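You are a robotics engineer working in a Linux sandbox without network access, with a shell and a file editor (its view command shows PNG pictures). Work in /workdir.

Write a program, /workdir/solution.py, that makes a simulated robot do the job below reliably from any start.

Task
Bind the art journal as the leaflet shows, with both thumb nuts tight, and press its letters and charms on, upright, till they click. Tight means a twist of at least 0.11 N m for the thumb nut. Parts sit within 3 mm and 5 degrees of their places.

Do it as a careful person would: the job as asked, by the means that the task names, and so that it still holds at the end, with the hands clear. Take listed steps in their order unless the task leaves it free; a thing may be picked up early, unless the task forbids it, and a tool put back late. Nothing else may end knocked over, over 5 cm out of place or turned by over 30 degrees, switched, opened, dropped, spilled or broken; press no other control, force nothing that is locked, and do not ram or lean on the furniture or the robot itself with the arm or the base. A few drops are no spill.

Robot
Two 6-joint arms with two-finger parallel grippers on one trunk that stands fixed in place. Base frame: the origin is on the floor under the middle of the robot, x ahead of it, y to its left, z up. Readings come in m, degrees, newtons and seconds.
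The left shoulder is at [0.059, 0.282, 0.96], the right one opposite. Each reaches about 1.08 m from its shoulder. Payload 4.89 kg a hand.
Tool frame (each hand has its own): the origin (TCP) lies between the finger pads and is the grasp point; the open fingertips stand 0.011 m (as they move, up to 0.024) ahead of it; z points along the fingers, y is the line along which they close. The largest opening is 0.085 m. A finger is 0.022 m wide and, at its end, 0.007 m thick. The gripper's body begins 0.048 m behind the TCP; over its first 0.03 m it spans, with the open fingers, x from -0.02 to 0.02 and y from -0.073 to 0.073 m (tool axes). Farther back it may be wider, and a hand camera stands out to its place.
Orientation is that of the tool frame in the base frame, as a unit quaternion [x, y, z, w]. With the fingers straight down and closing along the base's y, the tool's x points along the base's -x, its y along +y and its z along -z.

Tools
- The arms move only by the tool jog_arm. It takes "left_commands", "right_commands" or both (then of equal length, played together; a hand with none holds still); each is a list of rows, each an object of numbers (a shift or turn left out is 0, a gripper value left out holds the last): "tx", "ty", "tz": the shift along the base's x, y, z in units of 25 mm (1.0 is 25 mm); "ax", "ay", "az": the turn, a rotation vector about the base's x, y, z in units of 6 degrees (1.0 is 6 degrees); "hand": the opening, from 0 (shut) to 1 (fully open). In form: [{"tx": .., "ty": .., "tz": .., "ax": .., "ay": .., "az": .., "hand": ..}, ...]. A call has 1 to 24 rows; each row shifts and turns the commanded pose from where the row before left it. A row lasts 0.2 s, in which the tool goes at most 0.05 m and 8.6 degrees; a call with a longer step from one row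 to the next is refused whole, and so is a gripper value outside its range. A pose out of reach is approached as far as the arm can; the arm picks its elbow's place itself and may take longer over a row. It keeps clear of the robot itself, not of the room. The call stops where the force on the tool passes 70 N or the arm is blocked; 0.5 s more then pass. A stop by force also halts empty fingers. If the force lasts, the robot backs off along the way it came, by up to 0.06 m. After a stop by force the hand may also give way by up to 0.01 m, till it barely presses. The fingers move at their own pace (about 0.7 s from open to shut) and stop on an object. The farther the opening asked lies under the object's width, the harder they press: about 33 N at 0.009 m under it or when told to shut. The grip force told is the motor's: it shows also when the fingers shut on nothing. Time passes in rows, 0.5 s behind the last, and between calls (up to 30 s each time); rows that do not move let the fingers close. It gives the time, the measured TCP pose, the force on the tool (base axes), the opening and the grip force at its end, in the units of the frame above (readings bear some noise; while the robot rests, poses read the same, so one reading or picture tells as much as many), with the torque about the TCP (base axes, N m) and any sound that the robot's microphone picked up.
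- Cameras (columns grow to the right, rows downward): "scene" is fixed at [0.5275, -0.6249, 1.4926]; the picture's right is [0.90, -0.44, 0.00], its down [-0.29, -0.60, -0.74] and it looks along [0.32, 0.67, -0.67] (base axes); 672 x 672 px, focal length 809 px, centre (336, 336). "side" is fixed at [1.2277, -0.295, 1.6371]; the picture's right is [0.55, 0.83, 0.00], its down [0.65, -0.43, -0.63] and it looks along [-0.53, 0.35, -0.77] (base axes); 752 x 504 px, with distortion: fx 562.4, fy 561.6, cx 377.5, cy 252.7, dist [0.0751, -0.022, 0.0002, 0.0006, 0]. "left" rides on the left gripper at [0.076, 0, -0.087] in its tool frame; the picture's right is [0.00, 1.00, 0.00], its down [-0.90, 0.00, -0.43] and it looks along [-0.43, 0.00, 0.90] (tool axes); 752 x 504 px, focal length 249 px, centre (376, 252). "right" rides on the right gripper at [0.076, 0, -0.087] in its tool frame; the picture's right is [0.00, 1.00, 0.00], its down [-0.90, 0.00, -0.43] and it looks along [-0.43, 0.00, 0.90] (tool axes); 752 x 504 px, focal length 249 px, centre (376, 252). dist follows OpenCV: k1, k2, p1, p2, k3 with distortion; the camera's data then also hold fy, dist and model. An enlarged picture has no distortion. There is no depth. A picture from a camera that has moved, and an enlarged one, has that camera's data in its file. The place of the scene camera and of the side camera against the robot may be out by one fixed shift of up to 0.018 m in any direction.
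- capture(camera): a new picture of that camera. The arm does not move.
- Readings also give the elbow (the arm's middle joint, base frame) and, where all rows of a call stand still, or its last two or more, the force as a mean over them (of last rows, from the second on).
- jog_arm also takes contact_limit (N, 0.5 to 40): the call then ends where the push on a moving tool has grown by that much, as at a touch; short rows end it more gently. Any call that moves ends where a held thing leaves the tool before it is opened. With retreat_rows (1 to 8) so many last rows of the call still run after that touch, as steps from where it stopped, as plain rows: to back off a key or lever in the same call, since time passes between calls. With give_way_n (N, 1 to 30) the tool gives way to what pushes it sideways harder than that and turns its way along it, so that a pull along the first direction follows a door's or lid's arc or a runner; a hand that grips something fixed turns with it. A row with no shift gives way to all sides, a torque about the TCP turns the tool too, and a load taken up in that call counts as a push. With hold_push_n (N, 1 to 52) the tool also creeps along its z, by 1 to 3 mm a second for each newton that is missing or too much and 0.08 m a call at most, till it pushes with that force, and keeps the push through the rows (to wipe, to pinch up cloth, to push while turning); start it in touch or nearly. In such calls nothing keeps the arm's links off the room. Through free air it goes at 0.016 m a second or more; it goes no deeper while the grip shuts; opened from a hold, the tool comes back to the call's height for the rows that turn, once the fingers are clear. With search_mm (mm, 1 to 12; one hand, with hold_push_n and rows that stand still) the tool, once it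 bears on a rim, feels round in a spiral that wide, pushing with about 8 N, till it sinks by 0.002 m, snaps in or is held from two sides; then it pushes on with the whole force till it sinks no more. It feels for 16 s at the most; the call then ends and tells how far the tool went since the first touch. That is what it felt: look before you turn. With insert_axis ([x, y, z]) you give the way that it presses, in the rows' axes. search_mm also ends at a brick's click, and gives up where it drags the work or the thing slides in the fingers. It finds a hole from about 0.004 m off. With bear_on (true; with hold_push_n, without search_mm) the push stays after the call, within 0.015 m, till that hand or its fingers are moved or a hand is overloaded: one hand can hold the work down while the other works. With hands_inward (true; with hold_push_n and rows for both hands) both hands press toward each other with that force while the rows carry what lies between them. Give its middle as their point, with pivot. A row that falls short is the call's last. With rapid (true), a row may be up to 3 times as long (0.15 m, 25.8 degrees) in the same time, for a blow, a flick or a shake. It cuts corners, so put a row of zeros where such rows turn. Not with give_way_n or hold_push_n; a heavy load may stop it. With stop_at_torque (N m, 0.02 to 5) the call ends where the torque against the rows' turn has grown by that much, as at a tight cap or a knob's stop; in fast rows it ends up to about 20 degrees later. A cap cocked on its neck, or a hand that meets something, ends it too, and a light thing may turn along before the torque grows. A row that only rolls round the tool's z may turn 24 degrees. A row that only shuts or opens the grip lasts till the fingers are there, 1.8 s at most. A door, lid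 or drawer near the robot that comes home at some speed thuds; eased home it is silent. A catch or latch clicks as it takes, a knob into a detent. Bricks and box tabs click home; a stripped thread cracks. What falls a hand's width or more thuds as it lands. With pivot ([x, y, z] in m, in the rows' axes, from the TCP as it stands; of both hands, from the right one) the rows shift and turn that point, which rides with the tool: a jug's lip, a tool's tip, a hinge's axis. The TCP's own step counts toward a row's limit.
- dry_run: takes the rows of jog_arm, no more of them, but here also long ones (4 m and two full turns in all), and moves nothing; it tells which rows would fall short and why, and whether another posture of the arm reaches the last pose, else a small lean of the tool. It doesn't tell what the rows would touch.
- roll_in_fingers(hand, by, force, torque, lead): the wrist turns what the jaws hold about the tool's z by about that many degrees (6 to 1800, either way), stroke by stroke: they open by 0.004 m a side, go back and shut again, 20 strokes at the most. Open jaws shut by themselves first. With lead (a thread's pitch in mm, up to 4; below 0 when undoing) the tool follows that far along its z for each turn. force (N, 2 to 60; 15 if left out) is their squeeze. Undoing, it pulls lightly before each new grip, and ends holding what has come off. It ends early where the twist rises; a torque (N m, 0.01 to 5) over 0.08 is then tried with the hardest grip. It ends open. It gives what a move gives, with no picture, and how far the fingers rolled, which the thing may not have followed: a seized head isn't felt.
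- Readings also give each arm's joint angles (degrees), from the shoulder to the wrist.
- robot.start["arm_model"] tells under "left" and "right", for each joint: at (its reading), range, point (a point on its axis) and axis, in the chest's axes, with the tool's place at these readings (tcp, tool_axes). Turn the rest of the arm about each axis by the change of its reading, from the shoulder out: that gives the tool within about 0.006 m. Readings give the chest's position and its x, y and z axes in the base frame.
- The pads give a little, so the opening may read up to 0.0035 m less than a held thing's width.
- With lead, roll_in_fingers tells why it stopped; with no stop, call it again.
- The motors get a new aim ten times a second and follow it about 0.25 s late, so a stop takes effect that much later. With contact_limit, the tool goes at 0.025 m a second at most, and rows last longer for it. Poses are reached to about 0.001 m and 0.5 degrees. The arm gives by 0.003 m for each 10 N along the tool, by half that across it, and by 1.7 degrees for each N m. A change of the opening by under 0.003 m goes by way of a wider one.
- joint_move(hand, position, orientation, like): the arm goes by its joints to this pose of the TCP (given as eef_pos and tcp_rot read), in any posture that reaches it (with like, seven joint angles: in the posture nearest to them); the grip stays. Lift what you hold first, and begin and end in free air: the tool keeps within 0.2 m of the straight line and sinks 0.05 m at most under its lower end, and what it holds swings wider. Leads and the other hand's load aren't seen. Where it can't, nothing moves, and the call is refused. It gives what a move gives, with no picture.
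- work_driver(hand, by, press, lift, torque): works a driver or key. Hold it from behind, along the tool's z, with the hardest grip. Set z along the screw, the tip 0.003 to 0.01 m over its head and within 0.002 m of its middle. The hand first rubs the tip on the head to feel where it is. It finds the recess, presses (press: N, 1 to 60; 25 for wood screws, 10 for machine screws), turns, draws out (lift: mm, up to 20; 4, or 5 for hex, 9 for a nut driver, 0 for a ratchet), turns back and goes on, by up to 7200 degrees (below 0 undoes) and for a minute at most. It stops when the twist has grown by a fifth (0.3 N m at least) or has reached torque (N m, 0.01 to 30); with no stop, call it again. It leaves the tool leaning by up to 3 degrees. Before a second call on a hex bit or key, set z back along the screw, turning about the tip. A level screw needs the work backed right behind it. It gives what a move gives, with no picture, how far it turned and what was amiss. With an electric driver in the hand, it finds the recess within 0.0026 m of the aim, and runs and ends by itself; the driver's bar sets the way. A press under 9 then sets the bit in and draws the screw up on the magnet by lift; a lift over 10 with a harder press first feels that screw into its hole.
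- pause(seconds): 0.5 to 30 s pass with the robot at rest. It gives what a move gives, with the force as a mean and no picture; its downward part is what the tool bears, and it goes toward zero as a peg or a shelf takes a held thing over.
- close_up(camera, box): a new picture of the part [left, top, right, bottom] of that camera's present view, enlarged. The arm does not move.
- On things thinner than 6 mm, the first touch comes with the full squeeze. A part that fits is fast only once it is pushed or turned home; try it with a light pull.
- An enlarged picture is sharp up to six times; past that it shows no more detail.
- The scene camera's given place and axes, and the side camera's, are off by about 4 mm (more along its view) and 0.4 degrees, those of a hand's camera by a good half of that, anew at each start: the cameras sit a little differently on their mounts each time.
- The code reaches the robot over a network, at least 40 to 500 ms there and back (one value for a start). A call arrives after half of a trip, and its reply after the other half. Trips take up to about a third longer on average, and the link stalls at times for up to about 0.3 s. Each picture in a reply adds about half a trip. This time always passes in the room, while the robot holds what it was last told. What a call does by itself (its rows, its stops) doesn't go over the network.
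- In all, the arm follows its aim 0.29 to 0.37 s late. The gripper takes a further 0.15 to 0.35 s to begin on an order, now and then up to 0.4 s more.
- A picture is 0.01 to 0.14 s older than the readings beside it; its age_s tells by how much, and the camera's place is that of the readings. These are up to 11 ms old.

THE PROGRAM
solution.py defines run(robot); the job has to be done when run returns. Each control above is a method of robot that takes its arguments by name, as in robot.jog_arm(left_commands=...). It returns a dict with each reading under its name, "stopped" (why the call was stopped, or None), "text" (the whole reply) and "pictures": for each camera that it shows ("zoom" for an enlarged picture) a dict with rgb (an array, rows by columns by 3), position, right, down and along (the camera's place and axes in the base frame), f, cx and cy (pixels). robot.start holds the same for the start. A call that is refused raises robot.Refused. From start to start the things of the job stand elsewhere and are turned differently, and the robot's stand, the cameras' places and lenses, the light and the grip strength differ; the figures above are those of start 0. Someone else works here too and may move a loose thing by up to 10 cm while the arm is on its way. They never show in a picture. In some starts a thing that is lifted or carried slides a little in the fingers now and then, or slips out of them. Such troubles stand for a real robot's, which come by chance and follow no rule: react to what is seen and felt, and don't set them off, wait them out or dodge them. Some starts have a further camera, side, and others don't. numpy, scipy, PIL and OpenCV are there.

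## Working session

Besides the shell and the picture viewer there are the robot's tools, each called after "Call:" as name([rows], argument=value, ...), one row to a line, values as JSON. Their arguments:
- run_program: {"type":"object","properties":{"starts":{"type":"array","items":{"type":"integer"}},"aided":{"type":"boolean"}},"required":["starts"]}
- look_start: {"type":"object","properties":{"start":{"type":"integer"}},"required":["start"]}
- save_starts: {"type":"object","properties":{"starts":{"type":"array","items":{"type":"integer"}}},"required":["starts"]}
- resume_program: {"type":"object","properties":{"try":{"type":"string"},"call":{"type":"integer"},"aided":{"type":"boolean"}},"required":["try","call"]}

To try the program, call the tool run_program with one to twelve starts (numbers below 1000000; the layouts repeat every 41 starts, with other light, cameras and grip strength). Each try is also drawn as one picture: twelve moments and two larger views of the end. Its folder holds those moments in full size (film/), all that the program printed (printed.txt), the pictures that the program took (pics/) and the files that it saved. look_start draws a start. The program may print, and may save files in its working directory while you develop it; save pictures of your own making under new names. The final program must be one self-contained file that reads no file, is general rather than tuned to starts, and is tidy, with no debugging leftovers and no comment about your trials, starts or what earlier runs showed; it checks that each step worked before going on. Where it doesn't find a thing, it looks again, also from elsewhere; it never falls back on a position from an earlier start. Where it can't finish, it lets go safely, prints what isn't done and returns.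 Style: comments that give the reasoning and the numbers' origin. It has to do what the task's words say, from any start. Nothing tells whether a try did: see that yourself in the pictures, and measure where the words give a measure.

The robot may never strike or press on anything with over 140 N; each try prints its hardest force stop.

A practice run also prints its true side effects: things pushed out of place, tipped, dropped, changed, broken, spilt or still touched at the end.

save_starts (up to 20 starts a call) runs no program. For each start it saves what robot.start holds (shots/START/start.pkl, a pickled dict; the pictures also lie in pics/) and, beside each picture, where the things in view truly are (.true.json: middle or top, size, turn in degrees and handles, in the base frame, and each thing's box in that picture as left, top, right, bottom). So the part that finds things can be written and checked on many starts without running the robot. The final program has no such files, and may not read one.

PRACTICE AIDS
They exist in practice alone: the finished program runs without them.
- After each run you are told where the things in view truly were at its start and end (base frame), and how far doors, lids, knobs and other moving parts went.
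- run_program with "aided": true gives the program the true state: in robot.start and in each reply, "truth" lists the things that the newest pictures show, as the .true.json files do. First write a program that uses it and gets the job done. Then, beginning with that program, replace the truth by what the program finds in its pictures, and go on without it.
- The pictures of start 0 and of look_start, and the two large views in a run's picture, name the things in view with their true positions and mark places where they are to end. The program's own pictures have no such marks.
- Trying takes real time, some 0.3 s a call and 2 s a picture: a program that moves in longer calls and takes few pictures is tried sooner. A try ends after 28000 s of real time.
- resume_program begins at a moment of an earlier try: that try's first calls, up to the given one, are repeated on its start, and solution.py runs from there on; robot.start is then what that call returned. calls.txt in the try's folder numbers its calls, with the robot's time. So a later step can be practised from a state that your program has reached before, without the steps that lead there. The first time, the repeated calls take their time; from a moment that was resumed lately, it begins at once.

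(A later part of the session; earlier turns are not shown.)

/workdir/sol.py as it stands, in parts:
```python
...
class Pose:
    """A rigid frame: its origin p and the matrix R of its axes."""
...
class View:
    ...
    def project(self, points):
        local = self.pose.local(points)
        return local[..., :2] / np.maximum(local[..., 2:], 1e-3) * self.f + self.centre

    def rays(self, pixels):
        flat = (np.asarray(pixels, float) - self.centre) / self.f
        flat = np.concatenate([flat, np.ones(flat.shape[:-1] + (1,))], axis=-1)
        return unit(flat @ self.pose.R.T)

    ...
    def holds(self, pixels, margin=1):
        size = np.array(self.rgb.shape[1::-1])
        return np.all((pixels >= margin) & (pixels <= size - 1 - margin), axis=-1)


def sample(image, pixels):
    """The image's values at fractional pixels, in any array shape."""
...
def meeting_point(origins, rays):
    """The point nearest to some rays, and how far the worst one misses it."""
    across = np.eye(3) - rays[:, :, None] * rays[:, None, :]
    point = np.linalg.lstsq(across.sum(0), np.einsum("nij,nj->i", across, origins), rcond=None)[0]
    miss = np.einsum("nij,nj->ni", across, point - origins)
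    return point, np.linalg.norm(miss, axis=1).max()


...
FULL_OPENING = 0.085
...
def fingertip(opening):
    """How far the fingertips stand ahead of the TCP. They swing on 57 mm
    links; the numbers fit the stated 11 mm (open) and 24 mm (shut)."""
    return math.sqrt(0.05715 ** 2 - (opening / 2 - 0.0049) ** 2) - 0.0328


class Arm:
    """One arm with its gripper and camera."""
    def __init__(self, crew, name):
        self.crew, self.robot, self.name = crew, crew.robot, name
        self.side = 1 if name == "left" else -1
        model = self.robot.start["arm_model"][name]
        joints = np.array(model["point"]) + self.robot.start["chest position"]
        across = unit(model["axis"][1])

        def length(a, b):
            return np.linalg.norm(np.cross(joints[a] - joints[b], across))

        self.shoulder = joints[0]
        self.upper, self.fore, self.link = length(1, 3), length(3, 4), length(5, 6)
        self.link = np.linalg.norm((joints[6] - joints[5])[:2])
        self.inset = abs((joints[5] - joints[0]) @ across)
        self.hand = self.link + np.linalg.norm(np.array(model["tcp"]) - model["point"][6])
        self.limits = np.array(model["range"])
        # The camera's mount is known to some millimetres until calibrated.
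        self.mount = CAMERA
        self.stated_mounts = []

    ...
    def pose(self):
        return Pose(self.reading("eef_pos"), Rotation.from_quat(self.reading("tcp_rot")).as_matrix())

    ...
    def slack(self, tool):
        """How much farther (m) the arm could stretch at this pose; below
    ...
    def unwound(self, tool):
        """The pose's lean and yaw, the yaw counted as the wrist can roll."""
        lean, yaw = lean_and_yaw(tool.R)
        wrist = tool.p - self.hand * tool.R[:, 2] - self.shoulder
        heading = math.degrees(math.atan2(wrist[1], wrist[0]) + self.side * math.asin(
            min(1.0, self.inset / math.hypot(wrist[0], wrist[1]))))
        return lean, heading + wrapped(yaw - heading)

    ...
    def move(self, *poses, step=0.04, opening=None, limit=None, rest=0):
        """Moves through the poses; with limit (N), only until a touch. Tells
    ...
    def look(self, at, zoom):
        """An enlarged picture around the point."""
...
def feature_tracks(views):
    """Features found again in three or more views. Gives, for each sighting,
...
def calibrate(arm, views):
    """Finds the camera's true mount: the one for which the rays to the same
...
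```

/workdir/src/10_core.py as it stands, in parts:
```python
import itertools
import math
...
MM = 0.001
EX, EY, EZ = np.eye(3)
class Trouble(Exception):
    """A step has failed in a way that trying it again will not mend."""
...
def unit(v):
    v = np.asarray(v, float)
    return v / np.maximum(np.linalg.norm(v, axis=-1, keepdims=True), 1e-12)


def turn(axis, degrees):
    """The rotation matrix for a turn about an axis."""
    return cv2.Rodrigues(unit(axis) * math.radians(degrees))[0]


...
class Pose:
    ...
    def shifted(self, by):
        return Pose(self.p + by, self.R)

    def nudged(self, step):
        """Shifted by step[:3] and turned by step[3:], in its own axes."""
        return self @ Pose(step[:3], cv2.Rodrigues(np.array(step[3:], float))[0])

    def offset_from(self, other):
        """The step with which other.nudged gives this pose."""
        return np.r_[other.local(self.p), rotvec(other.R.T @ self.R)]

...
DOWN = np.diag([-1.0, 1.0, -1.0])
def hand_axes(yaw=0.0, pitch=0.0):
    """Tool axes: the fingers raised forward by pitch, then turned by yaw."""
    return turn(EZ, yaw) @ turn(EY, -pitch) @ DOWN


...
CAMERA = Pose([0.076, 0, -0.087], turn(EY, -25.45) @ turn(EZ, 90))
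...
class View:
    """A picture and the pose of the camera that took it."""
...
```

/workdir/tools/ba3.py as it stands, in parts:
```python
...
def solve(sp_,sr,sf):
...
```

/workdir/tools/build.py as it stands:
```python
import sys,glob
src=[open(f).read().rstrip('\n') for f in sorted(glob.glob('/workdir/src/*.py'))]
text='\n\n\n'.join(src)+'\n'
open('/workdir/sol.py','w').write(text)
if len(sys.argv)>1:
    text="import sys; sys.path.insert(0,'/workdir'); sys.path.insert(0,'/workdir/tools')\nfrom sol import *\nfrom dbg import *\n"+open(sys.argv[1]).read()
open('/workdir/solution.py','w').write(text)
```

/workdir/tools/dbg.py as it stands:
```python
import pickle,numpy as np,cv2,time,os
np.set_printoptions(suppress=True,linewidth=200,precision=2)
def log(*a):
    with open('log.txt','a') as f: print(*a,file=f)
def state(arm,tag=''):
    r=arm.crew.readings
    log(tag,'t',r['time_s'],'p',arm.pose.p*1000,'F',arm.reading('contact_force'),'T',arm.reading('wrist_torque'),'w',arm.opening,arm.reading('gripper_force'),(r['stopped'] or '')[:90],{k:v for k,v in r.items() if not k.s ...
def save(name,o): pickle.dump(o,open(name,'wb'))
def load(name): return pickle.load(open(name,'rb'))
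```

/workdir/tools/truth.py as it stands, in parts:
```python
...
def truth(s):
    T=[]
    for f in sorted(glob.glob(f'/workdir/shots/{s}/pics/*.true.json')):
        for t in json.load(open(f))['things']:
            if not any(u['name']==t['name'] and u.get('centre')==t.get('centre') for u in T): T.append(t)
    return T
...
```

```bash
cd /workdir; cat >> tools/dbg.py <<'E'
def ortho(v,frame,xr,yr,res,grid=None):
    """picture as seen from above in frame: up=+x, left=+y; ranges in mm"""
    from sol import sample
    xs=np.arange(xr[1],xr[0],-res)-res/2; ys=np.arange(yr[1],yr[0],-res)-res/2
    P=np.stack([*np.meshgrid(xs,ys,indexing='ij'),np.zeros((len(xs),len(ys)))],-1)*1e-3
    px=v.project(frame(P)); im=sample(v.rgb,px)[...,::-1].copy(); im[~v.holds(px)]=0
    if grid:
        o=im.copy()
        for x in range(int(np.ceil(xr[0]/grid)*grid),int(xr[1]),grid):
            r=int((xr[1]-x)/res); cv2.line(o,(0,r),(im.shape[1],r),(255,0,255),1)
        for y in range(int(np.ceil(yr[0]/grid)*grid),int(yr[1]),grid):
            c=int((yr[1]-y)/res); cv2.line(o,(c,0),(c,im.shape[0]),(255,0,255),1)
        im=cv2.addWeighted(im,.7,o,.3,0)
        for x in range(int(np.ceil(xr[0]/grid)*grid),int(xr[1]),grid): cv2.putText(im,str(x),(0,int((xr[1]-x)/res)+4),0,.4,(0,0,255),1)
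        for y in range(int(np.ceil(yr[0]/grid)*grid),int(yr[1]),grid): cv2.putText(im,str(y),(int((yr[1]-y)/res)-10,12),0,.4,(0,0,255),1)
    return im
def tri(pairs,O=(0,0,0)):
    from sol import meeting_point
    p,m=meeting_point(np.array([v.pose.p for v,_ in pairs]),np.array([v.rays(px) for v,px in pairs]))
    return ((p-O)*1000).round(1).tolist(),round(m*1000,2)
E
cat > /tmp/t.py <<'E'
import sys; sys.path[:0]=['/workdir','/workdir/tools']
from sol import *; from dbg import *
V=load('geo.pkl'); O=np.array([0.708,0,0])
# points picked in the 0.85-scaled, 180-turned montage (cell 639x428)
def P(k,x,y):
    v=(V['cover']+V['jig'])[k]; x-=639*(k%3); y-=428*(k//3)
    return v,np.array([752-(x+.5)/.85-.5,504-(y+.5)/.85-.5])
for n,pts in dict(near_tip=[(3,183,743),(4,819,559),(5,1669,618)],far_tip=[(3,190,511),(4,861,505),(5,1437,575)],near_foot=[(3,216,733),(4,838,685),(5,1657,730)],far_foot=[(3,220,555),(4,870,600),(5,1464,679)],
  stud_mid=[(0,309,190),(1,948,196),(2,1603,190)],hole_far=[(0,229,303),(1,858,279),(2,1473,228)],hole_near=[(0,398,305),(1,1048,279),(2,1596,335)],corner=[(0,155,324),(1,768,299),(2,1413,199)],
  blockfoot=[(4,780,832),(5,1745,852)],blocktop=[(4,763,768),(5,1767,790)]).items():
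    print(n,tri([P(*p) for p in pts],O))
a=ortho(V['jig'][0],Pose(O+[0,0,0.819]),(-90,90),(-10,130),0.2,10)
b=ortho(V['cover'][0],Pose(O+[0,0,0.9315]),(-90,90),(-10,130),0.2,10)
cv2.imwrite('view/a.png',np.hstack([a,b]))
T=V['top']
im=np.hstack([ortho(v,Pose(O+[0,0,0.789]),(-160,160),yr,0.5,20) for v,yr in zip(T[::-1],[(340,540),(160,340),(-60,160),(-220,-60),(-420,-220)])])
cv2.imwrite('view/b.png',im)
E
python3 /tmp/t.py
```

```text
near_tip ([-39.9, 103.8, 872.7], np.float64(0.31))
far_tip ([40.3, 104.2, 872.0], np.float64(0.46))
near_foot ([-40.4, 103.7, 823.6], np.float64(0.17))
far_foot ([39.6, 104.1, 823.6], np.float64(0.37))
stud_mid ([4.1, 47.8, 933.2], np.float64(0.65))
hole_far ([40.9, 104.2, 930.9], np.float64(0.3))
hole_near ([-39.0, 104.6, 930.7], np.float64(0.28))
corner ([75.7, 113.6, 930.2], np.float64(0.85))
blockfoot ([-79.7, 119.4, 789.8], np.float64(0.03))
blocktop ([-80.8, 116.6, 822.0], np.float64(1.79))
```

View /workdir/view/a.png

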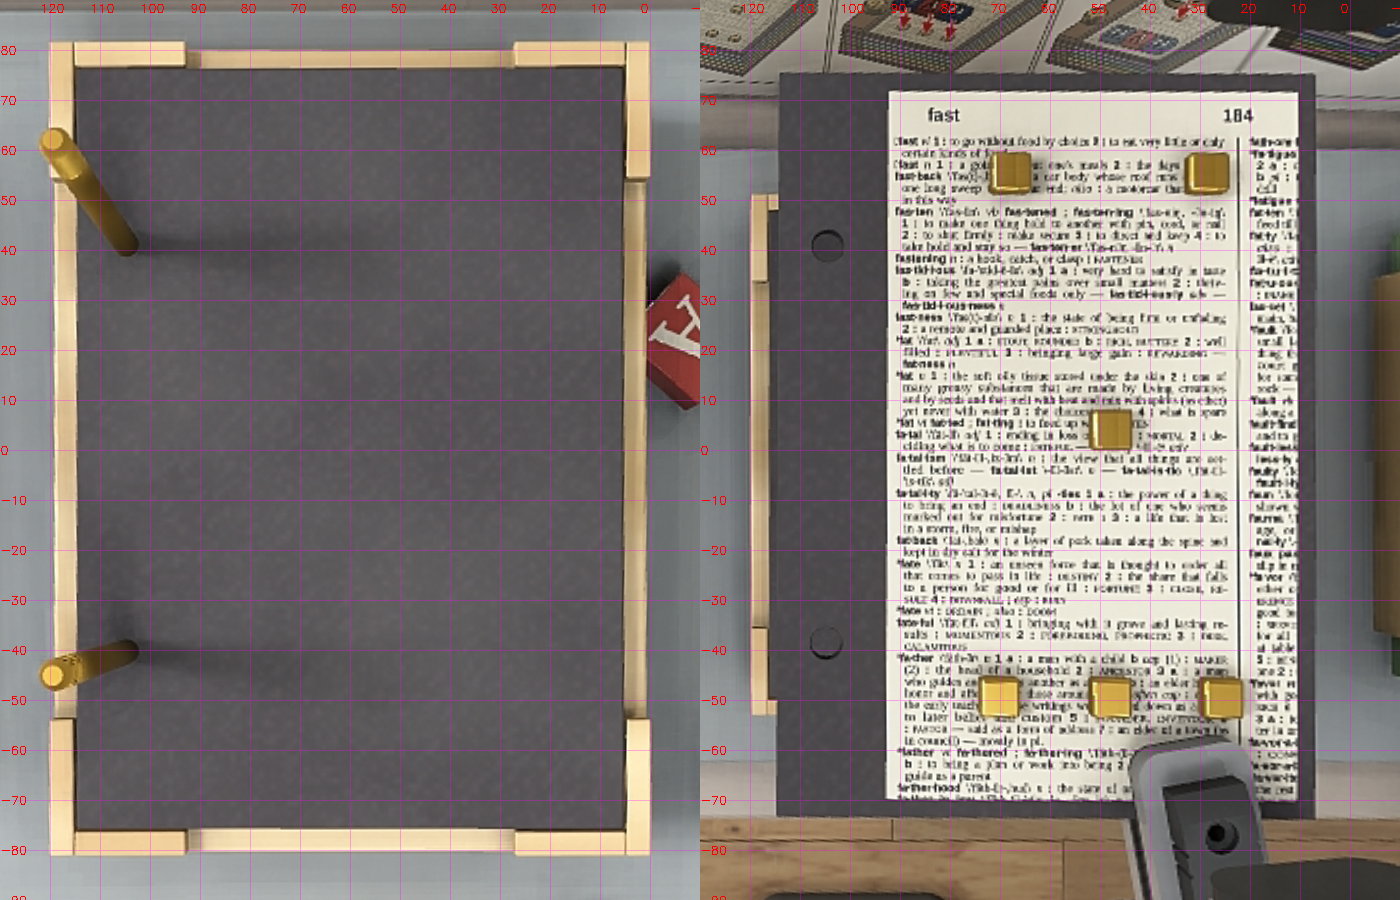

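View /workdir/view/b.png

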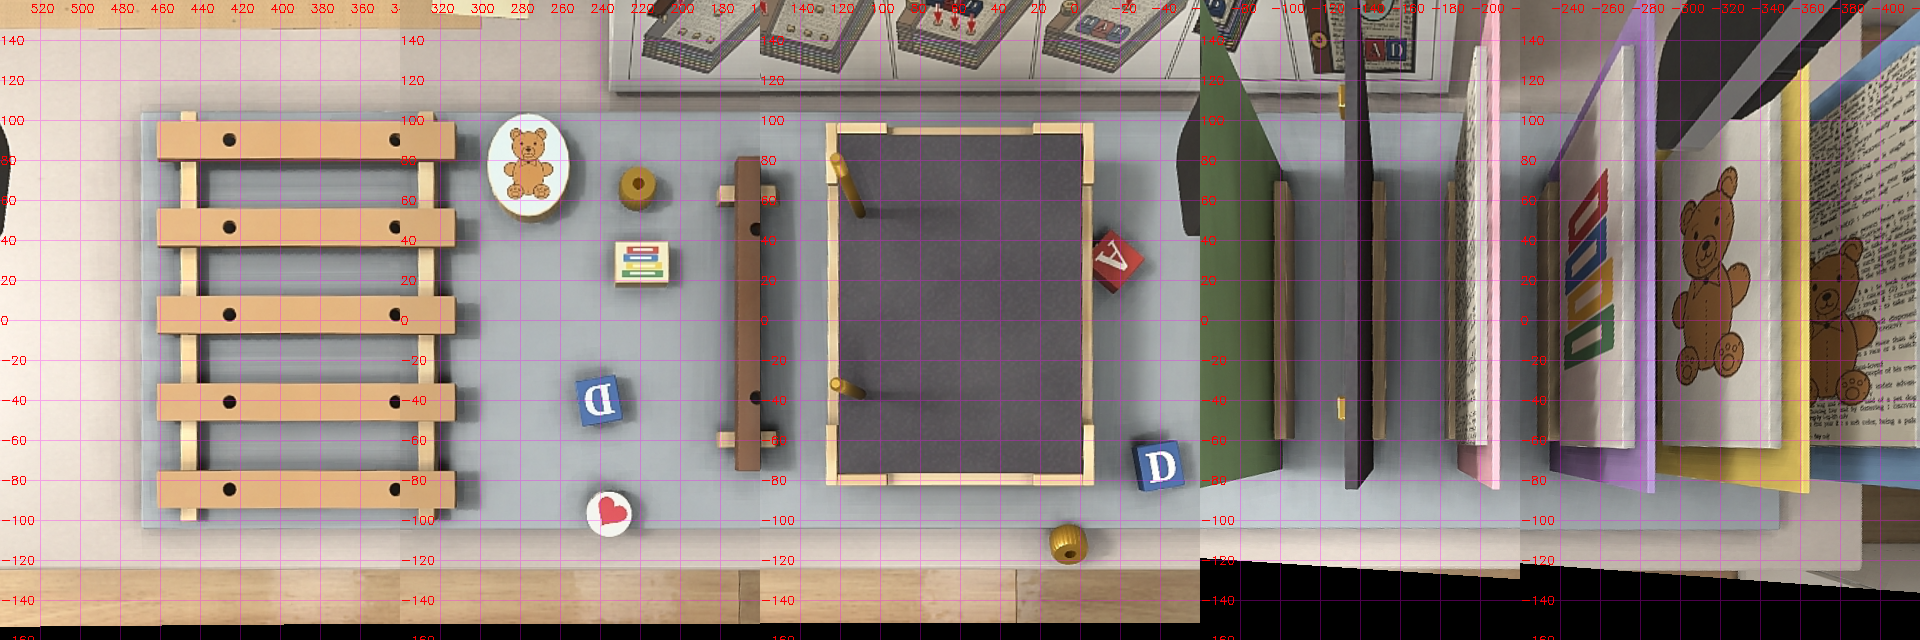

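```bash
cd /workdir
cat > src/35_shapes.py <<'E'
# ======================================================================
# Solids: what hides things and what the hand must keep clear of
# ======================================================================

class Box:
    def __init__(self, pose, size, name=""):
        self.pose, self.half, self.name = pose, np.asarray(size, float) / 2, name

    def distance(self, points):
        over = np.abs(self.pose.local(points)) - self.half
        return np.linalg.norm(np.maximum(over, 0), axis=-1) + np.minimum(over.max(-1), 0)

    def hides(self, eye, points, short=0.7 * MM):
        """Whether the line of sight meets the box before it nears the point."""
        start = self.pose.local(eye)
        way = self.pose.local(points) - start
        way = np.where(np.abs(way) < 1e-9, 1e-9, way)
        half = self.half - 0.2 * MM
        a, b = (-half - start) / way, (half - start) / way
        enter, leave = np.minimum(a, b).max(-1), np.maximum(a, b).min(-1)
        return (enter < leave) & (leave > 0) & (enter < 1 - short / np.linalg.norm(way, axis=-1))


@functools.lru_cache(maxsize=None)
def hand_spheres(opening_mm):
    """The hand as spheres (x, y, z, radius) in the tool frame, measured in
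    pictures that the other hand took of it."""
    half, tip = opening_mm / 2, fingertip(opening_mm * MM) / MM
    bend = 0.8 * (1 - opening_mm / 85)
    knuckle = (30.6 + 31.5 * math.cos(bend) + 3.8 * math.sin(bend),
               -83 + 31.5 * math.sin(bend) - 3.8 * math.cos(bend))
    joint = (half + 25.6, tip - 50)
    links = [  # from (y, z), to (y, z), half width in x, radius
        ((half + 3.5, tip - 3.5), (half + 3.5, tip - 35), 11, 3.5),      # pad
        ((half + 0.5, tip - 0.5), (half + 6.5, tip - 0.5), 11, 0.5),     # its end
        ((half + 9.5, tip - 10), (half + 9.5, tip - 38), 9, 4),          # its back
        ((half + 8, tip - 44), joint, 13.5, 6),
        ((half + 8, tip - 44), (12.7, -77), 19.5, 6),
        (joint, knuckle, 13.5, 7)]
    spheres = []
    for start, end, width, radius in links:
        gap = max(1.3 * radius, 3)
        for y, z in np.linspace(start, end, math.ceil(math.dist(start, end) / gap) + 1):
            for x in np.linspace(radius - width, width - radius, math.ceil(2 * (width - radius) / gap) + 1):
                spheres += [(x, y, z, radius), (x, -y, z, radius)]
    spheres += [(0, y, -68, 20) for y in (-18, 0, 18)]                   # palm
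    spheres += [(0, 0, z, 43) for z in range(-112, -300, -25)]           # body, wrist
    spheres += [(-47, 0, -97, 22), (-47, 0, -120, 22)]                   # connector
    spheres += [(86, 0, -99, 22), (58, 0, -113, 12)]                     # camera
    return np.array(spheres) * MM


def clearance(spheres, poses, solids):
    """The least gap between the spheres, taken at each pose, and the solids."""
    centres = np.array([pose(spheres[:, :3]) for pose in poses])
    gaps = np.full(len(poses), 1.0)
    for solid in solids:
        gaps = np.minimum(gaps, (solid.distance(centres) - spheres[:, 3]).min(-1))
    return gaps


def behind_hand(view, points, tool=None, opening=None):
    """Whether a hand (by default the one that took the view) hides the points."""
    tool = tool or view.tool
    spheres = hand_spheres(round((view.opening if opening is None else opening) / MM))
    centres = tool(spheres[:, :3]) - view.pose.p
    keep = np.linalg.norm(centres, axis=1) > spheres[:, 3] + 25 * MM
    centres, radii = centres[keep], spheres[keep, 3] + 0.7 * MM
    way = points - view.pose.p
    far = np.linalg.norm(way, axis=-1, keepdims=True)
    along = way / far @ centres.T
    return np.any(((centres ** 2).sum(1) - along ** 2 < radii ** 2) & (along > 0) & (along < far), axis=-1)


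def in_sight(view, points, solids=()):
    seen = view.holds(view.project(points), 3) & ~behind_hand(view, points)
    for solid in solids:
        seen &= ~solid.hides(view.pose.p, points)
    return seen


# ======================================================================
# Fitting a known shape to the edges in pictures
# ======================================================================

def rectangle(x, y):
    return np.array([(x, y), (-x, y), (-x, -y), (x, -y)]) / 2


def ellipse(x, y, count=40):
    angles = np.arange(count) * 2 * math.pi / count
    return np.c_[x * np.cos(angles), y * np.sin(angles)] / 2


class Edges:
    """Points on a shape's edges. Each has its edge's direction, the normals
    of the two faces that meet there, and whether the edge shows as a crease
    or only as the outline. All lengths are given in mm."""

    def __init__(self):
        self.table = np.zeros((0, 13))

    def line(self, start, end, face_a, face_b, crease, spacing):
        start, end = np.array(start, float), np.array(end, float)
        count = max(1, round(np.linalg.norm(end - start) / spacing))
        rows = [np.r_[(start + part * (end - start)) * MM, unit(end - start), face_a, face_b, crease]
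                for part in (np.arange(count) + 0.5) / count]
        self.table = np.vstack([self.table, rows])

    def prism(self, outline, low, high, spacing, creases=True):
        corners = len(outline)
        sides = [np.append(unit((outline[(k + 1) % corners] - outline[k])[::-1] * (1, -1)), 0)
                 for k in range(corners)]
        for k, side in enumerate(sides):
            a, b = outline[k], outline[(k + 1) % corners]
            self.line((*a, high), (*b, high), EZ, side, creases, spacing)
            self.line((*a, low), (*b, low), -EZ, side, creases, spacing)
            self.line((*a, low), (*a, high), sides[k - 1], side, creases and corners == 4, spacing)
        return self

    def rim(self, outline, z, face=EZ, spacing=np.inf):
        """A closed line that is drawn on, or cut into, a face."""
        for a, b in zip(outline, np.roll(outline, -1, axis=0)):
            self.line((*a, z), (*b, z), face, face, True, spacing)
        return self

    def facing(self, eye):
        """The points and directions that show from an eye in the shape's frame."""
        sight = unit(eye - self.table[:, :3])
        a, b = ((sight * self.table[:, k:k + 3]).sum(1) for k in (6, 9))
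        shows = ((a > 0) != (b > 0)) | ((np.minimum(a, b) > 0.2) & (self.table[:, 12] > 0))
        return self.table[shows, :3], self.table[shows, 3:6]


def edge_evidence(view, points, directions, reach):
    """Looks across each projected edge, as far as reach (m), for the sharpest
    change of colour. Gives the pixels, the normals, pixels per metre, how far
    off (m) the change lies and how plain it is, from 0 to 1."""
    if not hasattr(view, "smooth"):
        view.smooth = cv2.GaussianBlur(view.rgb.astype(np.float32), (0, 0), 0.7)
    pixels = view.project(points)
    tangent = unit(view.project(points + directions * 0.1 * MM) - pixels)
    normal = tangent[:, ::-1] * (1, -1)
    scale = view.f / view.pose.local(points)[:, 2]
    span = max(2.0, reach * np.median(scale))
    stride = max(0.5, span / 14)
    steps = np.arange(-math.ceil(span / stride) - 2, math.ceil(span / stride) + 3) * stride
    line = pixels[:, None] + normal[:, None] * steps[:, None]
    ahead, behind = (sample(view.smooth, line + side * tangent[:, None] * max(1.0, stride)) for side in (1, -1))
    profile = (ahead + behind) / 2
    # Contrast counts relative to the brightness, and a change along the edge
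    # tells of some other line that merely crosses this one.
    level = 40 + profile.mean((1, 2))[:, None]
    across = np.linalg.norm(profile[:, 2:] - profile[:, :-2], axis=2) / level / min(1.0, 2 * stride)
    sideways = np.linalg.norm(ahead - behind, axis=2)[:, 1:-1] / level
    strength = np.maximum(across - 0.5 * sideways, 0)
    inner = strength[:, 1:-1]
    peaks = (inner >= strength[:, :-2]) & (inner >= strength[:, 2:])
    best = np.argmax(np.sqrt(inner) * peaks * np.exp(-0.7 * (steps[2:-2] / span) ** 2), axis=1)
    row = np.arange(len(points))
    before, peak, after = (across[row, best + k] for k in range(3))
    shift = np.clip(0.5 * (after - before) / np.maximum(2 * peak - before - after, 1e-6), -1, 1)
    plain = np.clip((inner[row, best] - 0.025) / 0.075, 0, 1) * peaks[row, best]
    return pixels, normal, scale, (steps[2:-2][best] + shift * stride) / scale, plain


class Fit:
    """A shape's pose, the share of its visible edges that the pictures bear
    out, how many edge points showed, and the pose's standard errors."""

    def __init__(self, pose, support=0.0, count=0, errors=np.ones(6)):
        self.pose, self.support, self.count, self.errors = pose, support, count, errors


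def fit_edges(edges, pose, views, reaches=(3, 2, 1.2, 0.7), leeway=None, hidden=None):
    """Moves the shape till its edges lie on those in the views. Leeway says
    how far (mm and degrees, in the shape's axes) it may be from the given
    pose; hidden(view, points) tells which points other things cover."""
    start = pose
    leeway = np.array((10, 10, 10, 20, 20, 20) if leeway is None else leeway, float)
    leeway = np.r_[leeway[:3] * MM, np.radians(leeway[3:])]
    for reach in np.array(reaches) * MM:
        slopes, offsets, plain, grain = [], [], [], []
        for view in views:
            local, directions = edges.facing(pose.local(view.pose.p))
            seen = in_sight(view, pose(local))
            if hidden:
                seen &= ~hidden(view, pose(local))
            if seen.sum() < 5:
                continue
            local, points = local[seen], pose(local[seen])
            pixels, normal, scale, offset, clear = edge_evidence(view, points, directions[seen] @ pose.R.T, reach)
            # The way, in the shape's axes, in which a point moves across its edge.
            slant = -((pixels - view.centre) / view.f * normal).sum(1)
            way = np.c_[normal, slant] @ view.pose.R.T @ pose.R
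            slopes.append(np.c_[way, np.cross(local, way)])
            offsets.append(offset)
            plain.append(clear)
            grain.append(1 / scale)
        if not slopes:
            return Fit(pose)
        slopes, offsets, plain, grain = map(np.concatenate, (slopes, offsets, plain, grain))
        drift, step = pose.offset_from(start), np.zeros(6)
        # Neighbouring points share their errors, so each counts for little.
        noise = 0.3 * MM + grain
        for width in reach * np.array([0.7, 0.5, 0.35, 0.25]):
            weight = plain / (1 + ((offsets - slopes @ step) / np.maximum(width, 0.5 * grain)) ** 2) ** 2 / noise ** 2
            normal_matrix = slopes.T @ (slopes * weight[:, None]) + np.diag(leeway ** -2)
            step = np.linalg.solve(normal_matrix, slopes.T @ (weight * offsets) - drift / leeway ** 2)
        pose = pose.nudged(step)
    near = np.abs(offsets - slopes @ step) < 0.2 * MM + 0.7 * grain
    return Fit(pose, float(np.mean(plain * near)), len(plain), np.sqrt(np.diag(np.linalg.inv(normal_matrix))))


def plan_view(view, frame, x_range, y_range, pixel):
    """The picture redrawn on the frame's x-y plane (rows along x, columns
    along y), and the point that each new pixel shows."""
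    xs, ys = (np.arange(low, high, pixel) for low, high in (x_range, y_range))
    points = frame(np.stack([*np.meshgrid(xs, ys, indexing="ij"), np.zeros((len(xs), len(ys)))], axis=-1))
    pixels = view.project(points)
    image = sample(view.rgb, pixels)
    image[~view.holds(pixels)] = 0
    return image, points
E
cat > src/40_bench.py <<'E'
# ======================================================================
# The bench: the mat with its jig, rack and rails, and the leaflet
# ======================================================================
# All sizes are in mm, measured in calibrated pictures. The bench frame has
# its origin on the mat under the journal's middle; x points to the journal's
# head and y to its spine.

PAGE_SIZE = np.array([150, 108])
POSTS = np.array([(-40, 44), (40, 44)])
POST_TIP = 83.5
BACK_COVER_TOP = 34.0
TABLE_TOP = -9.0
TABLE_FRONT = -126.0
MAT_SIZE = np.array([208, 820])
SLOTS = -159.0 - 45 * np.arange(6)
LEAFLET_FOOT, LEAFLET_LEAN = 114.0, 15.0

JIG_EDGES = Edges().prism(rectangle(*PAGE_SIZE), 30, BACK_COVER_TOP, 4, creases=False)
JIG_EDGES.prism(rectangle(160, 118), 0, 30, 6, creases=False)
for post in POSTS:
    JIG_EDGES.prism(ellipse(5, 5, 16) + post, 38, 72, 1.5, creases=False)


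class Bench:
    """Where the bench stands, and the solids that stand on it now."""

    def __init__(self, frame):
        self.frame = frame
        self.stack_top = BACK_COVER_TOP
        self.filled_slots = set(range(len(SLOTS)))
        self.loose = []

    def at(self, x, y, z):
        return self.frame(np.array([x, y, z]) * MM)

    def place_of(self, point):
        return self.frame.local(point) / MM

    def box(self, x, y, z, name):
        """A box from its three ranges."""
        ranges = np.array([x, y, z], float) * MM
        return Box(self.frame @ Pose(ranges.mean(1)), ranges[:, 1] - ranges[:, 0], name)

    def ground(self):
        return [self.box((TABLE_FRONT, 600), (-450, 1000), (-45, TABLE_TOP), "table"),
                self.box(*np.outer(MAT_SIZE / 2, (-1, 1)), (-20, 0), "mat")]

    def jig(self):
        return [self.box((-80, 80), (-59, 59), (0, 30), "jig"),
                self.box((-75, 75), (-54, 54), (30, self.stack_top), "stack")] + [
            self.box((x - 2.5, x + 2.5), (y - 2.5, y + 2.5), (30, POST_TIP), "post") for x, y in POSTS]

    def fixtures(self):
        lean = turn(EY, LEAFLET_LEAN)
        leaflet = self.frame @ Pose(np.array([LEAFLET_FOOT, -35, TABLE_TOP]) * MM, lean) @ Pose([0.03, 0, 0.145])
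        solids = [Box(leaflet, [0.06, 0.425, 0.30], "leaflet")]
        solids += [self.box((-100, 100), (y - 4, y + 4), (0, 8), "rail") for y in (265, 385)]
        solids += [self.box((x - 4, x + 4), (92, 120), (0, 8), "rest") for x in (-60, 60)]
        solids += [self.box((-62, 62), (y - 7, y + 9), (0, 24), "slot") for y in SLOTS]
        solids += [self.box((-75, 75), (SLOTS[k] - 3, SLOTS[k] + 6), (0, 108), "page") for k in self.filled_slots]
        return solids + self.jig()

    def solids(self, without=None):
        return self.ground() + self.fixtures() + [part.box() for part in self.loose if part is not without]

    def covers(self, view, points):
        """Whether a fixed thing hides the points in the view."""
        return np.any([solid.hides(view.pose.p, points) for solid in self.fixtures()], axis=0)


def spot_jig(view):
    """Finds the black back cover in its light wooden frame. Gives the bench
    frame, to within a centimetre or two, or None."""
    pixel, best = 3 * MM, (0.55, None)
    grid = np.stack(np.meshgrid(*[np.arange(-32, 33) * pixel / MM] * 2, indexing="ij"), axis=-1)
    for height in np.arange(0.70, 0.96, 0.02):
        if view.pose.p[2] < height + 0.2:
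            continue
        image, points = plan_view(view, Pose([0, 0, height]), (0.45, 1.2), (-0.5, 0.6), pixel)
        light = np.log(image.astype(np.float32).mean(2) + 20)
        for yaw in range(-30, 31, 5):
            outside = (np.abs(grid @ turn(EZ, yaw)[:2, :2]) - PAGE_SIZE / 2).max(2)
            pattern = np.select([outside < 0, outside < 6], [0.0, 1.2], 0.9).astype(np.float32)
            match = cv2.matchTemplate(light, pattern, cv2.TM_CCOEFF_NORMED)
            row, column = np.unravel_index(np.argmax(match), match.shape)
            if match[row, column] > best[0]:
                best = match[row, column], Pose(points[row + 32, column + 32] - EZ * BACK_COVER_TOP * MM, turn(EZ, yaw))
    return best[1]


def fit_jig(frame, views):
    """The bench frame, from the jig's outline and its posts."""
    for reaches in ((16, 12, 8, 6, 4, 3), (2, 1.5, 1, 0.7, 0.7)):
        solids = Bench(frame).jig()[:2]
        fit = fit_edges(JIG_EDGES, frame, views, reaches, (30, 30, 30, 0.01, 0.01, 10),
                        lambda view, points: np.any([s.hides(view.pose.p, points, 4 * MM) for s in solids], axis=0)
                        if reaches[0] < 3 else np.zeros(len(points), bool))
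        frame = fit.pose
    return fit
E
cat > src/50_motion.py <<'E'
# ======================================================================
# Getting about
# ======================================================================

def path_between(arm, a, b, spacing=0.012):
    """The poses that Arm.move passes from a to b."""
    (lean0, yaw0), (lean1, yaw1) = arm.unwound(a), arm.unwound(b)
    swing = math.hypot(math.radians(yaw1 - yaw0), np.linalg.norm(lean1 - lean0))
    count = math.ceil((np.linalg.norm(b.p - a.p) + 0.1 * swing) / spacing) + 1
    return [Pose(a.p + part * (b.p - a.p),
                 cv2.Rodrigues(lean0 + part * (lean1 - lean0))[0] @ hand_axes(yaw0 + part * (yaw1 - yaw0)))
            for part in np.linspace(0, 1, count + 1)]


def route(arm, bench, goal, spheres, without=None):
    """Waypoints to the goal: straight if that is clear, else over the top."""
    start, solids = arm.pose, bench.solids(without)
    ends = clearance(spheres, [start, goal], solids)
    wanted = min(0.015, ends.min() - 0.5 * MM)
    best = (-np.inf, None)
    for height in (None, 0.11, 0.14, 0.17, 0.21, 0.26):
        for back in (0, 0.03, 0.08) if height else (0,):
            ways = [[goal]]
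            if height:
                over = [pose.shifted(EZ * max(0, bench.frame.p[2] + height - pose.p[2]) - back * bench.frame.R[:, 0])
                        for pose in (start, goal)]
                ways = [[over[0], goal], [over[1], goal], over + [goal]]
            for way in ways:
                poses = [p for a, b in zip([start] + way, way) for p in path_between(arm, a, b)]
                if min(arm.slack(pose) for pose in poses[2:] + [goal]) < 0.002:
                    continue
                # The margin grows with the distance from either end.
                away = np.min([[np.linalg.norm(p.p - end.p) for p in poses] for end in (start, goal)], axis=0)
                spare = (clearance(spheres, poses, solids) - np.minimum(0.015, wanted + 0.15 * away)).min()
                if spare >= 0:
                    return way
                best = max(best, (spare, way), key=lambda choice: choice[0])
    if best[0] + wanted < -1 * MM:
        raise Trouble(f"the {arm.name} arm finds no clear way")
    return best[1]


def travel(arm, bench, goal, opening=None, load=None, without=None, rest=1):
    """Goes to the pose by a clear way; load is what the hand holds, as
    spheres in the tool frame."""
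    openings = {round(o / MM) for o in (arm.opening, opening) if o is not None}
    spheres = np.vstack([hand_spheres(o) for o in openings] + ([] if load is None else [load]))
    return arm.move(*route(arm, bench, goal, spheres, without), opening=opening, rest=rest)


def park(arm, bench):
    travel(arm, bench, Pose([0.48, 0.45 * arm.side, bench.frame.p[2] + 0.27], DOWN), rest=0)


def vantage(arm, bench, target, eye, radius, yaws=None):
    """A tool pose from which the camera, at the eye or as near to it as the
    arm can get, sees the ball around the target past the open fingers."""
    solids, spheres = bench.solids(), hand_spheres(85)
    _, yaw_now = arm.unwound(arm.pose)
    home = unit((arm.shoulder - eye) * (1, 1, 0))
    for retreat in np.arange(0, 0.3, 0.02):
        spot, options = eye + home * retreat, []
        size = math.degrees(math.asin(min(0.6, radius / np.linalg.norm(target - spot))))
        for yaw, pitch in itertools.product(yaws or range(-120, 121, 15), range(-20, 51, 5)):
            axes = hand_axes(yaw, pitch)
            tool = Pose(spot - axes @ CAMERA.p, axes)
            x, y, z = (tool @ CAMERA).local(target)
            # The picture reaches 45 degrees up and 56 aside; the fingers come
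            # in 7 degrees under its middle.
            up, aside = math.degrees(math.atan2(-y, z)), math.degrees(math.atan2(abs(x), z))
            excess = max(0, up + size - 43) + max(0, size - 7 - up) + max(0, aside + size - 50)
            if excess < max(3, 2 * size - 44) and arm.slack(tool) > 0.012:
                options.append((8 * excess + 0.3 * abs(yaw - yaw_now) + 0.3 * abs(yaw) + 0.5 * abs(pitch - 5) + aside, tool))
        for _, tool in sorted(options, key=lambda option: option[0])[:40]:
            if clearance(spheres, [tool], solids)[0] > 0.02:
                return tool
    return None


def view_from(arm, bench, target, eye, radius, yaws=None):
    """Takes a picture of the ball around the target from near the eye."""
    tool = vantage(arm, bench, target, eye, radius, yaws)
    if tool is None:
        return None
    travel(arm, bench, tool, opening=FULL_OPENING)
    depth = (tool @ CAMERA).local(target)[2]
    slant = np.linalg.norm(target - tool(CAMERA.p)) / depth
    return arm.look(target, float(np.clip(depth / (radius * slant), 1.5, 6)))


def find_bench(crew):
    """Finds the jig, calibrates the left camera there and measures the jig.
    Gives the bench and the pictures of it."""
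    arm, other = crew.left, crew.right
    height = max(other.pose.p[2], 1.1)
    other.move(Pose([0.48, -0.45, height], DOWN))
    for x, y, pitch in ((0.6, 0.08, 10), (0.55, 0.25, 20), (0.55, -0.05, 20), (0.66, 0.1, 0), (0.45, 0.1, 15)):
        arm.move(Pose([x, y, 1.13], hand_axes(0, pitch)), opening=FULL_OPENING, rest=1)
        frame = spot_jig(arm.look(arm.pose([-0.03, 0, 0.3]), 1.2))
        if frame is None:
            continue
        bench = Bench(frame)
        views = calibration_views(arm, bench)
        if calibrate(arm, views):
            fit = fit_jig(frame, views)
            if fit.support > 0.4:
                return Bench(fit.pose), views
    raise Trouble("the jig was not found")


def calibration_views(arm, bench):
    """Pictures of the leaflet's print and the jig. The turns between them
    show the mount's sideways error, the tilts its error along the view."""
    target, views = bench.at(70, 0, 45), []
    for yaw, pitch, distance in ((0, 10, 0.32), (-65, 5, 0.3), (-30, 45, 0.3), (-10, 20, 0.24), (45, 15, 0.3), (-15, -10, 0.3)):
        for extra in range(0, 40, 4):
            axes = hand_axes(yaw * arm.side, pitch + extra)
            eye = target - distance * axes @ unit([-0.45, 0, 0.89]) - extra * 1.5 * MM * bench.frame.R[:, 0]
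            tool = Pose(eye - axes @ CAMERA.p, axes)
            if arm.slack(tool) > 0.015 and clearance(hand_spheres(85), [tool], bench.solids())[0] > 0.025:
                travel(arm, bench, tool, opening=FULL_OPENING)
                views.append(arm.look(target, 1.8))
                break
    return views
E
sed -i 's/^import itertools/import functools\nimport itertools/' src/10_core.py
sed -i 's/        self.upper, self.fore, self.link = length(1, 3), length(3, 4), length(5, 6)/        self.upper, self.fore = length(1, 3), length(3, 4)/' src/20_arm.py
python3 tools/build.py exp/geo.py
cat >> tools/dbg.py <<'E'
def draw(v,edges,pose,im=None,col=(0,255,0),k=1):
    if im is None: im=cv2.resize(v.rgb[...,::-1],None,fx=k,fy=k,interpolation=cv2.INTER_CUBIC)
    p,_=edges.facing(pose.local(v.pose.p))
    for u in (v.project(pose(p))+.5)*k-.5:
        if abs(u).max()<5000: cv2.circle(im,tuple((u*16).astype(int).tolist()),12,col,-1,cv2.LINE_AA,4)
    return im
E
cat > /tmp/t.py <<'E'
import sys; sys.path[:0]=['/workdir','/workdir/tools']
from sol import *; from dbg import *; from truth import *
V=load('geo.pkl'); K=np.array([0.708,0.06,0.789])
for d in ([0,0,0],[10,-8,12],[-12,10,-15]):
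    t=time.time(); f=fit_jig(Pose(K+np.array(d)*MM,turn(EZ,d[0]/3)),V['cal']); print((f.pose.p-K)*1000,f.pose.yaw,f.support,f.count,time.time()-t)
f=fit_jig(Pose(K),V['jig']); print((f.pose.p-K)*1000,f.pose.yaw,f.support,f.count)
for s in range(0,41,3):
    g=[t for t in truth(s) if 'green' in t['name']][0]['centre']; K=np.array([g[0],g[1]+.157,.789])
    t=time.time(); p=spot_jig(View(start(s)['pictures']['left'])); print(s,None if p is None else ((p.p-K)*1000,round(p.yaw)),round(time.time()-t,1),end='; ')
# leaflet plane
vs=V['cal']; o,r,ft=feature_tracks(vs); P=[]
for k in range(ft.max()+1):
    i=np.where(ft==k)[0]; p,m=meeting_point(np.array([vs[a].pose.p for a in o[i]]),np.array([vs[a].pose.R@b for a,b in zip(o[i],r[i])]))
    if m<.0004: P.append((p-[0.708,0.06,0.789])*1000)
P=np.array(P); P=P[(P[:,0]>112)&(P[:,2]>0)]
print(len(P),np.polyfit(P[:,2]+9,P[:,0],1), np.degrees(np.arctan(np.polyfit(P[:,2]+9,P[:,0],1)[0])))
E
python3 /tmp/t.py
```

```text
[ 0.02 -0.07 -0.86] -0.021767074313784822 0.8094313144683838 1765 0.15254592895507812
[ 0.02 -0.07 -0.86] -0.020510028842396444 0.8093150854110718 1765 0.10273337364196777
[ 0.02 -0.07 -0.86] -0.019310632450843173 0.8108910322189331 1765 0.09690523147583008
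[ 0.05  0.05 -0.6 ] 0.0134904297887726 0.7198957204818726 1022
0 (array([-202., -317.,  -83.]), -5) 0.4; 3 (array([-206., -313.,  -43.]), 0) 0.3; 6 (array([-212., -314.,  -63.]), 5) 0.3; 9 (array([-244., -275.,  -43.]), 5) 0.3; 12 (array([-212., -329.,  -63.]), 5) 0.3; 15 (array([-165., -434., -123.]), 0) 0.3; 18 (array([-308., -219.,   37.]), 10) 0.3; 21 (array([ 63., 512., -23.]), 25) 0.3; 24 (array([-207., -313.,  -63.]), -25) 0.3; 27 (array([-247., -228.,   37.]), 5) 0.3; 30 (array([-2.,  1., -3.]), 0) 0.4; 33 (array([-53.,  42.,  77.]), 0) 0.4; 36 None 0.3; 39 None 0.3; 104 [  0.29 115.45] 16.021789562969293
```

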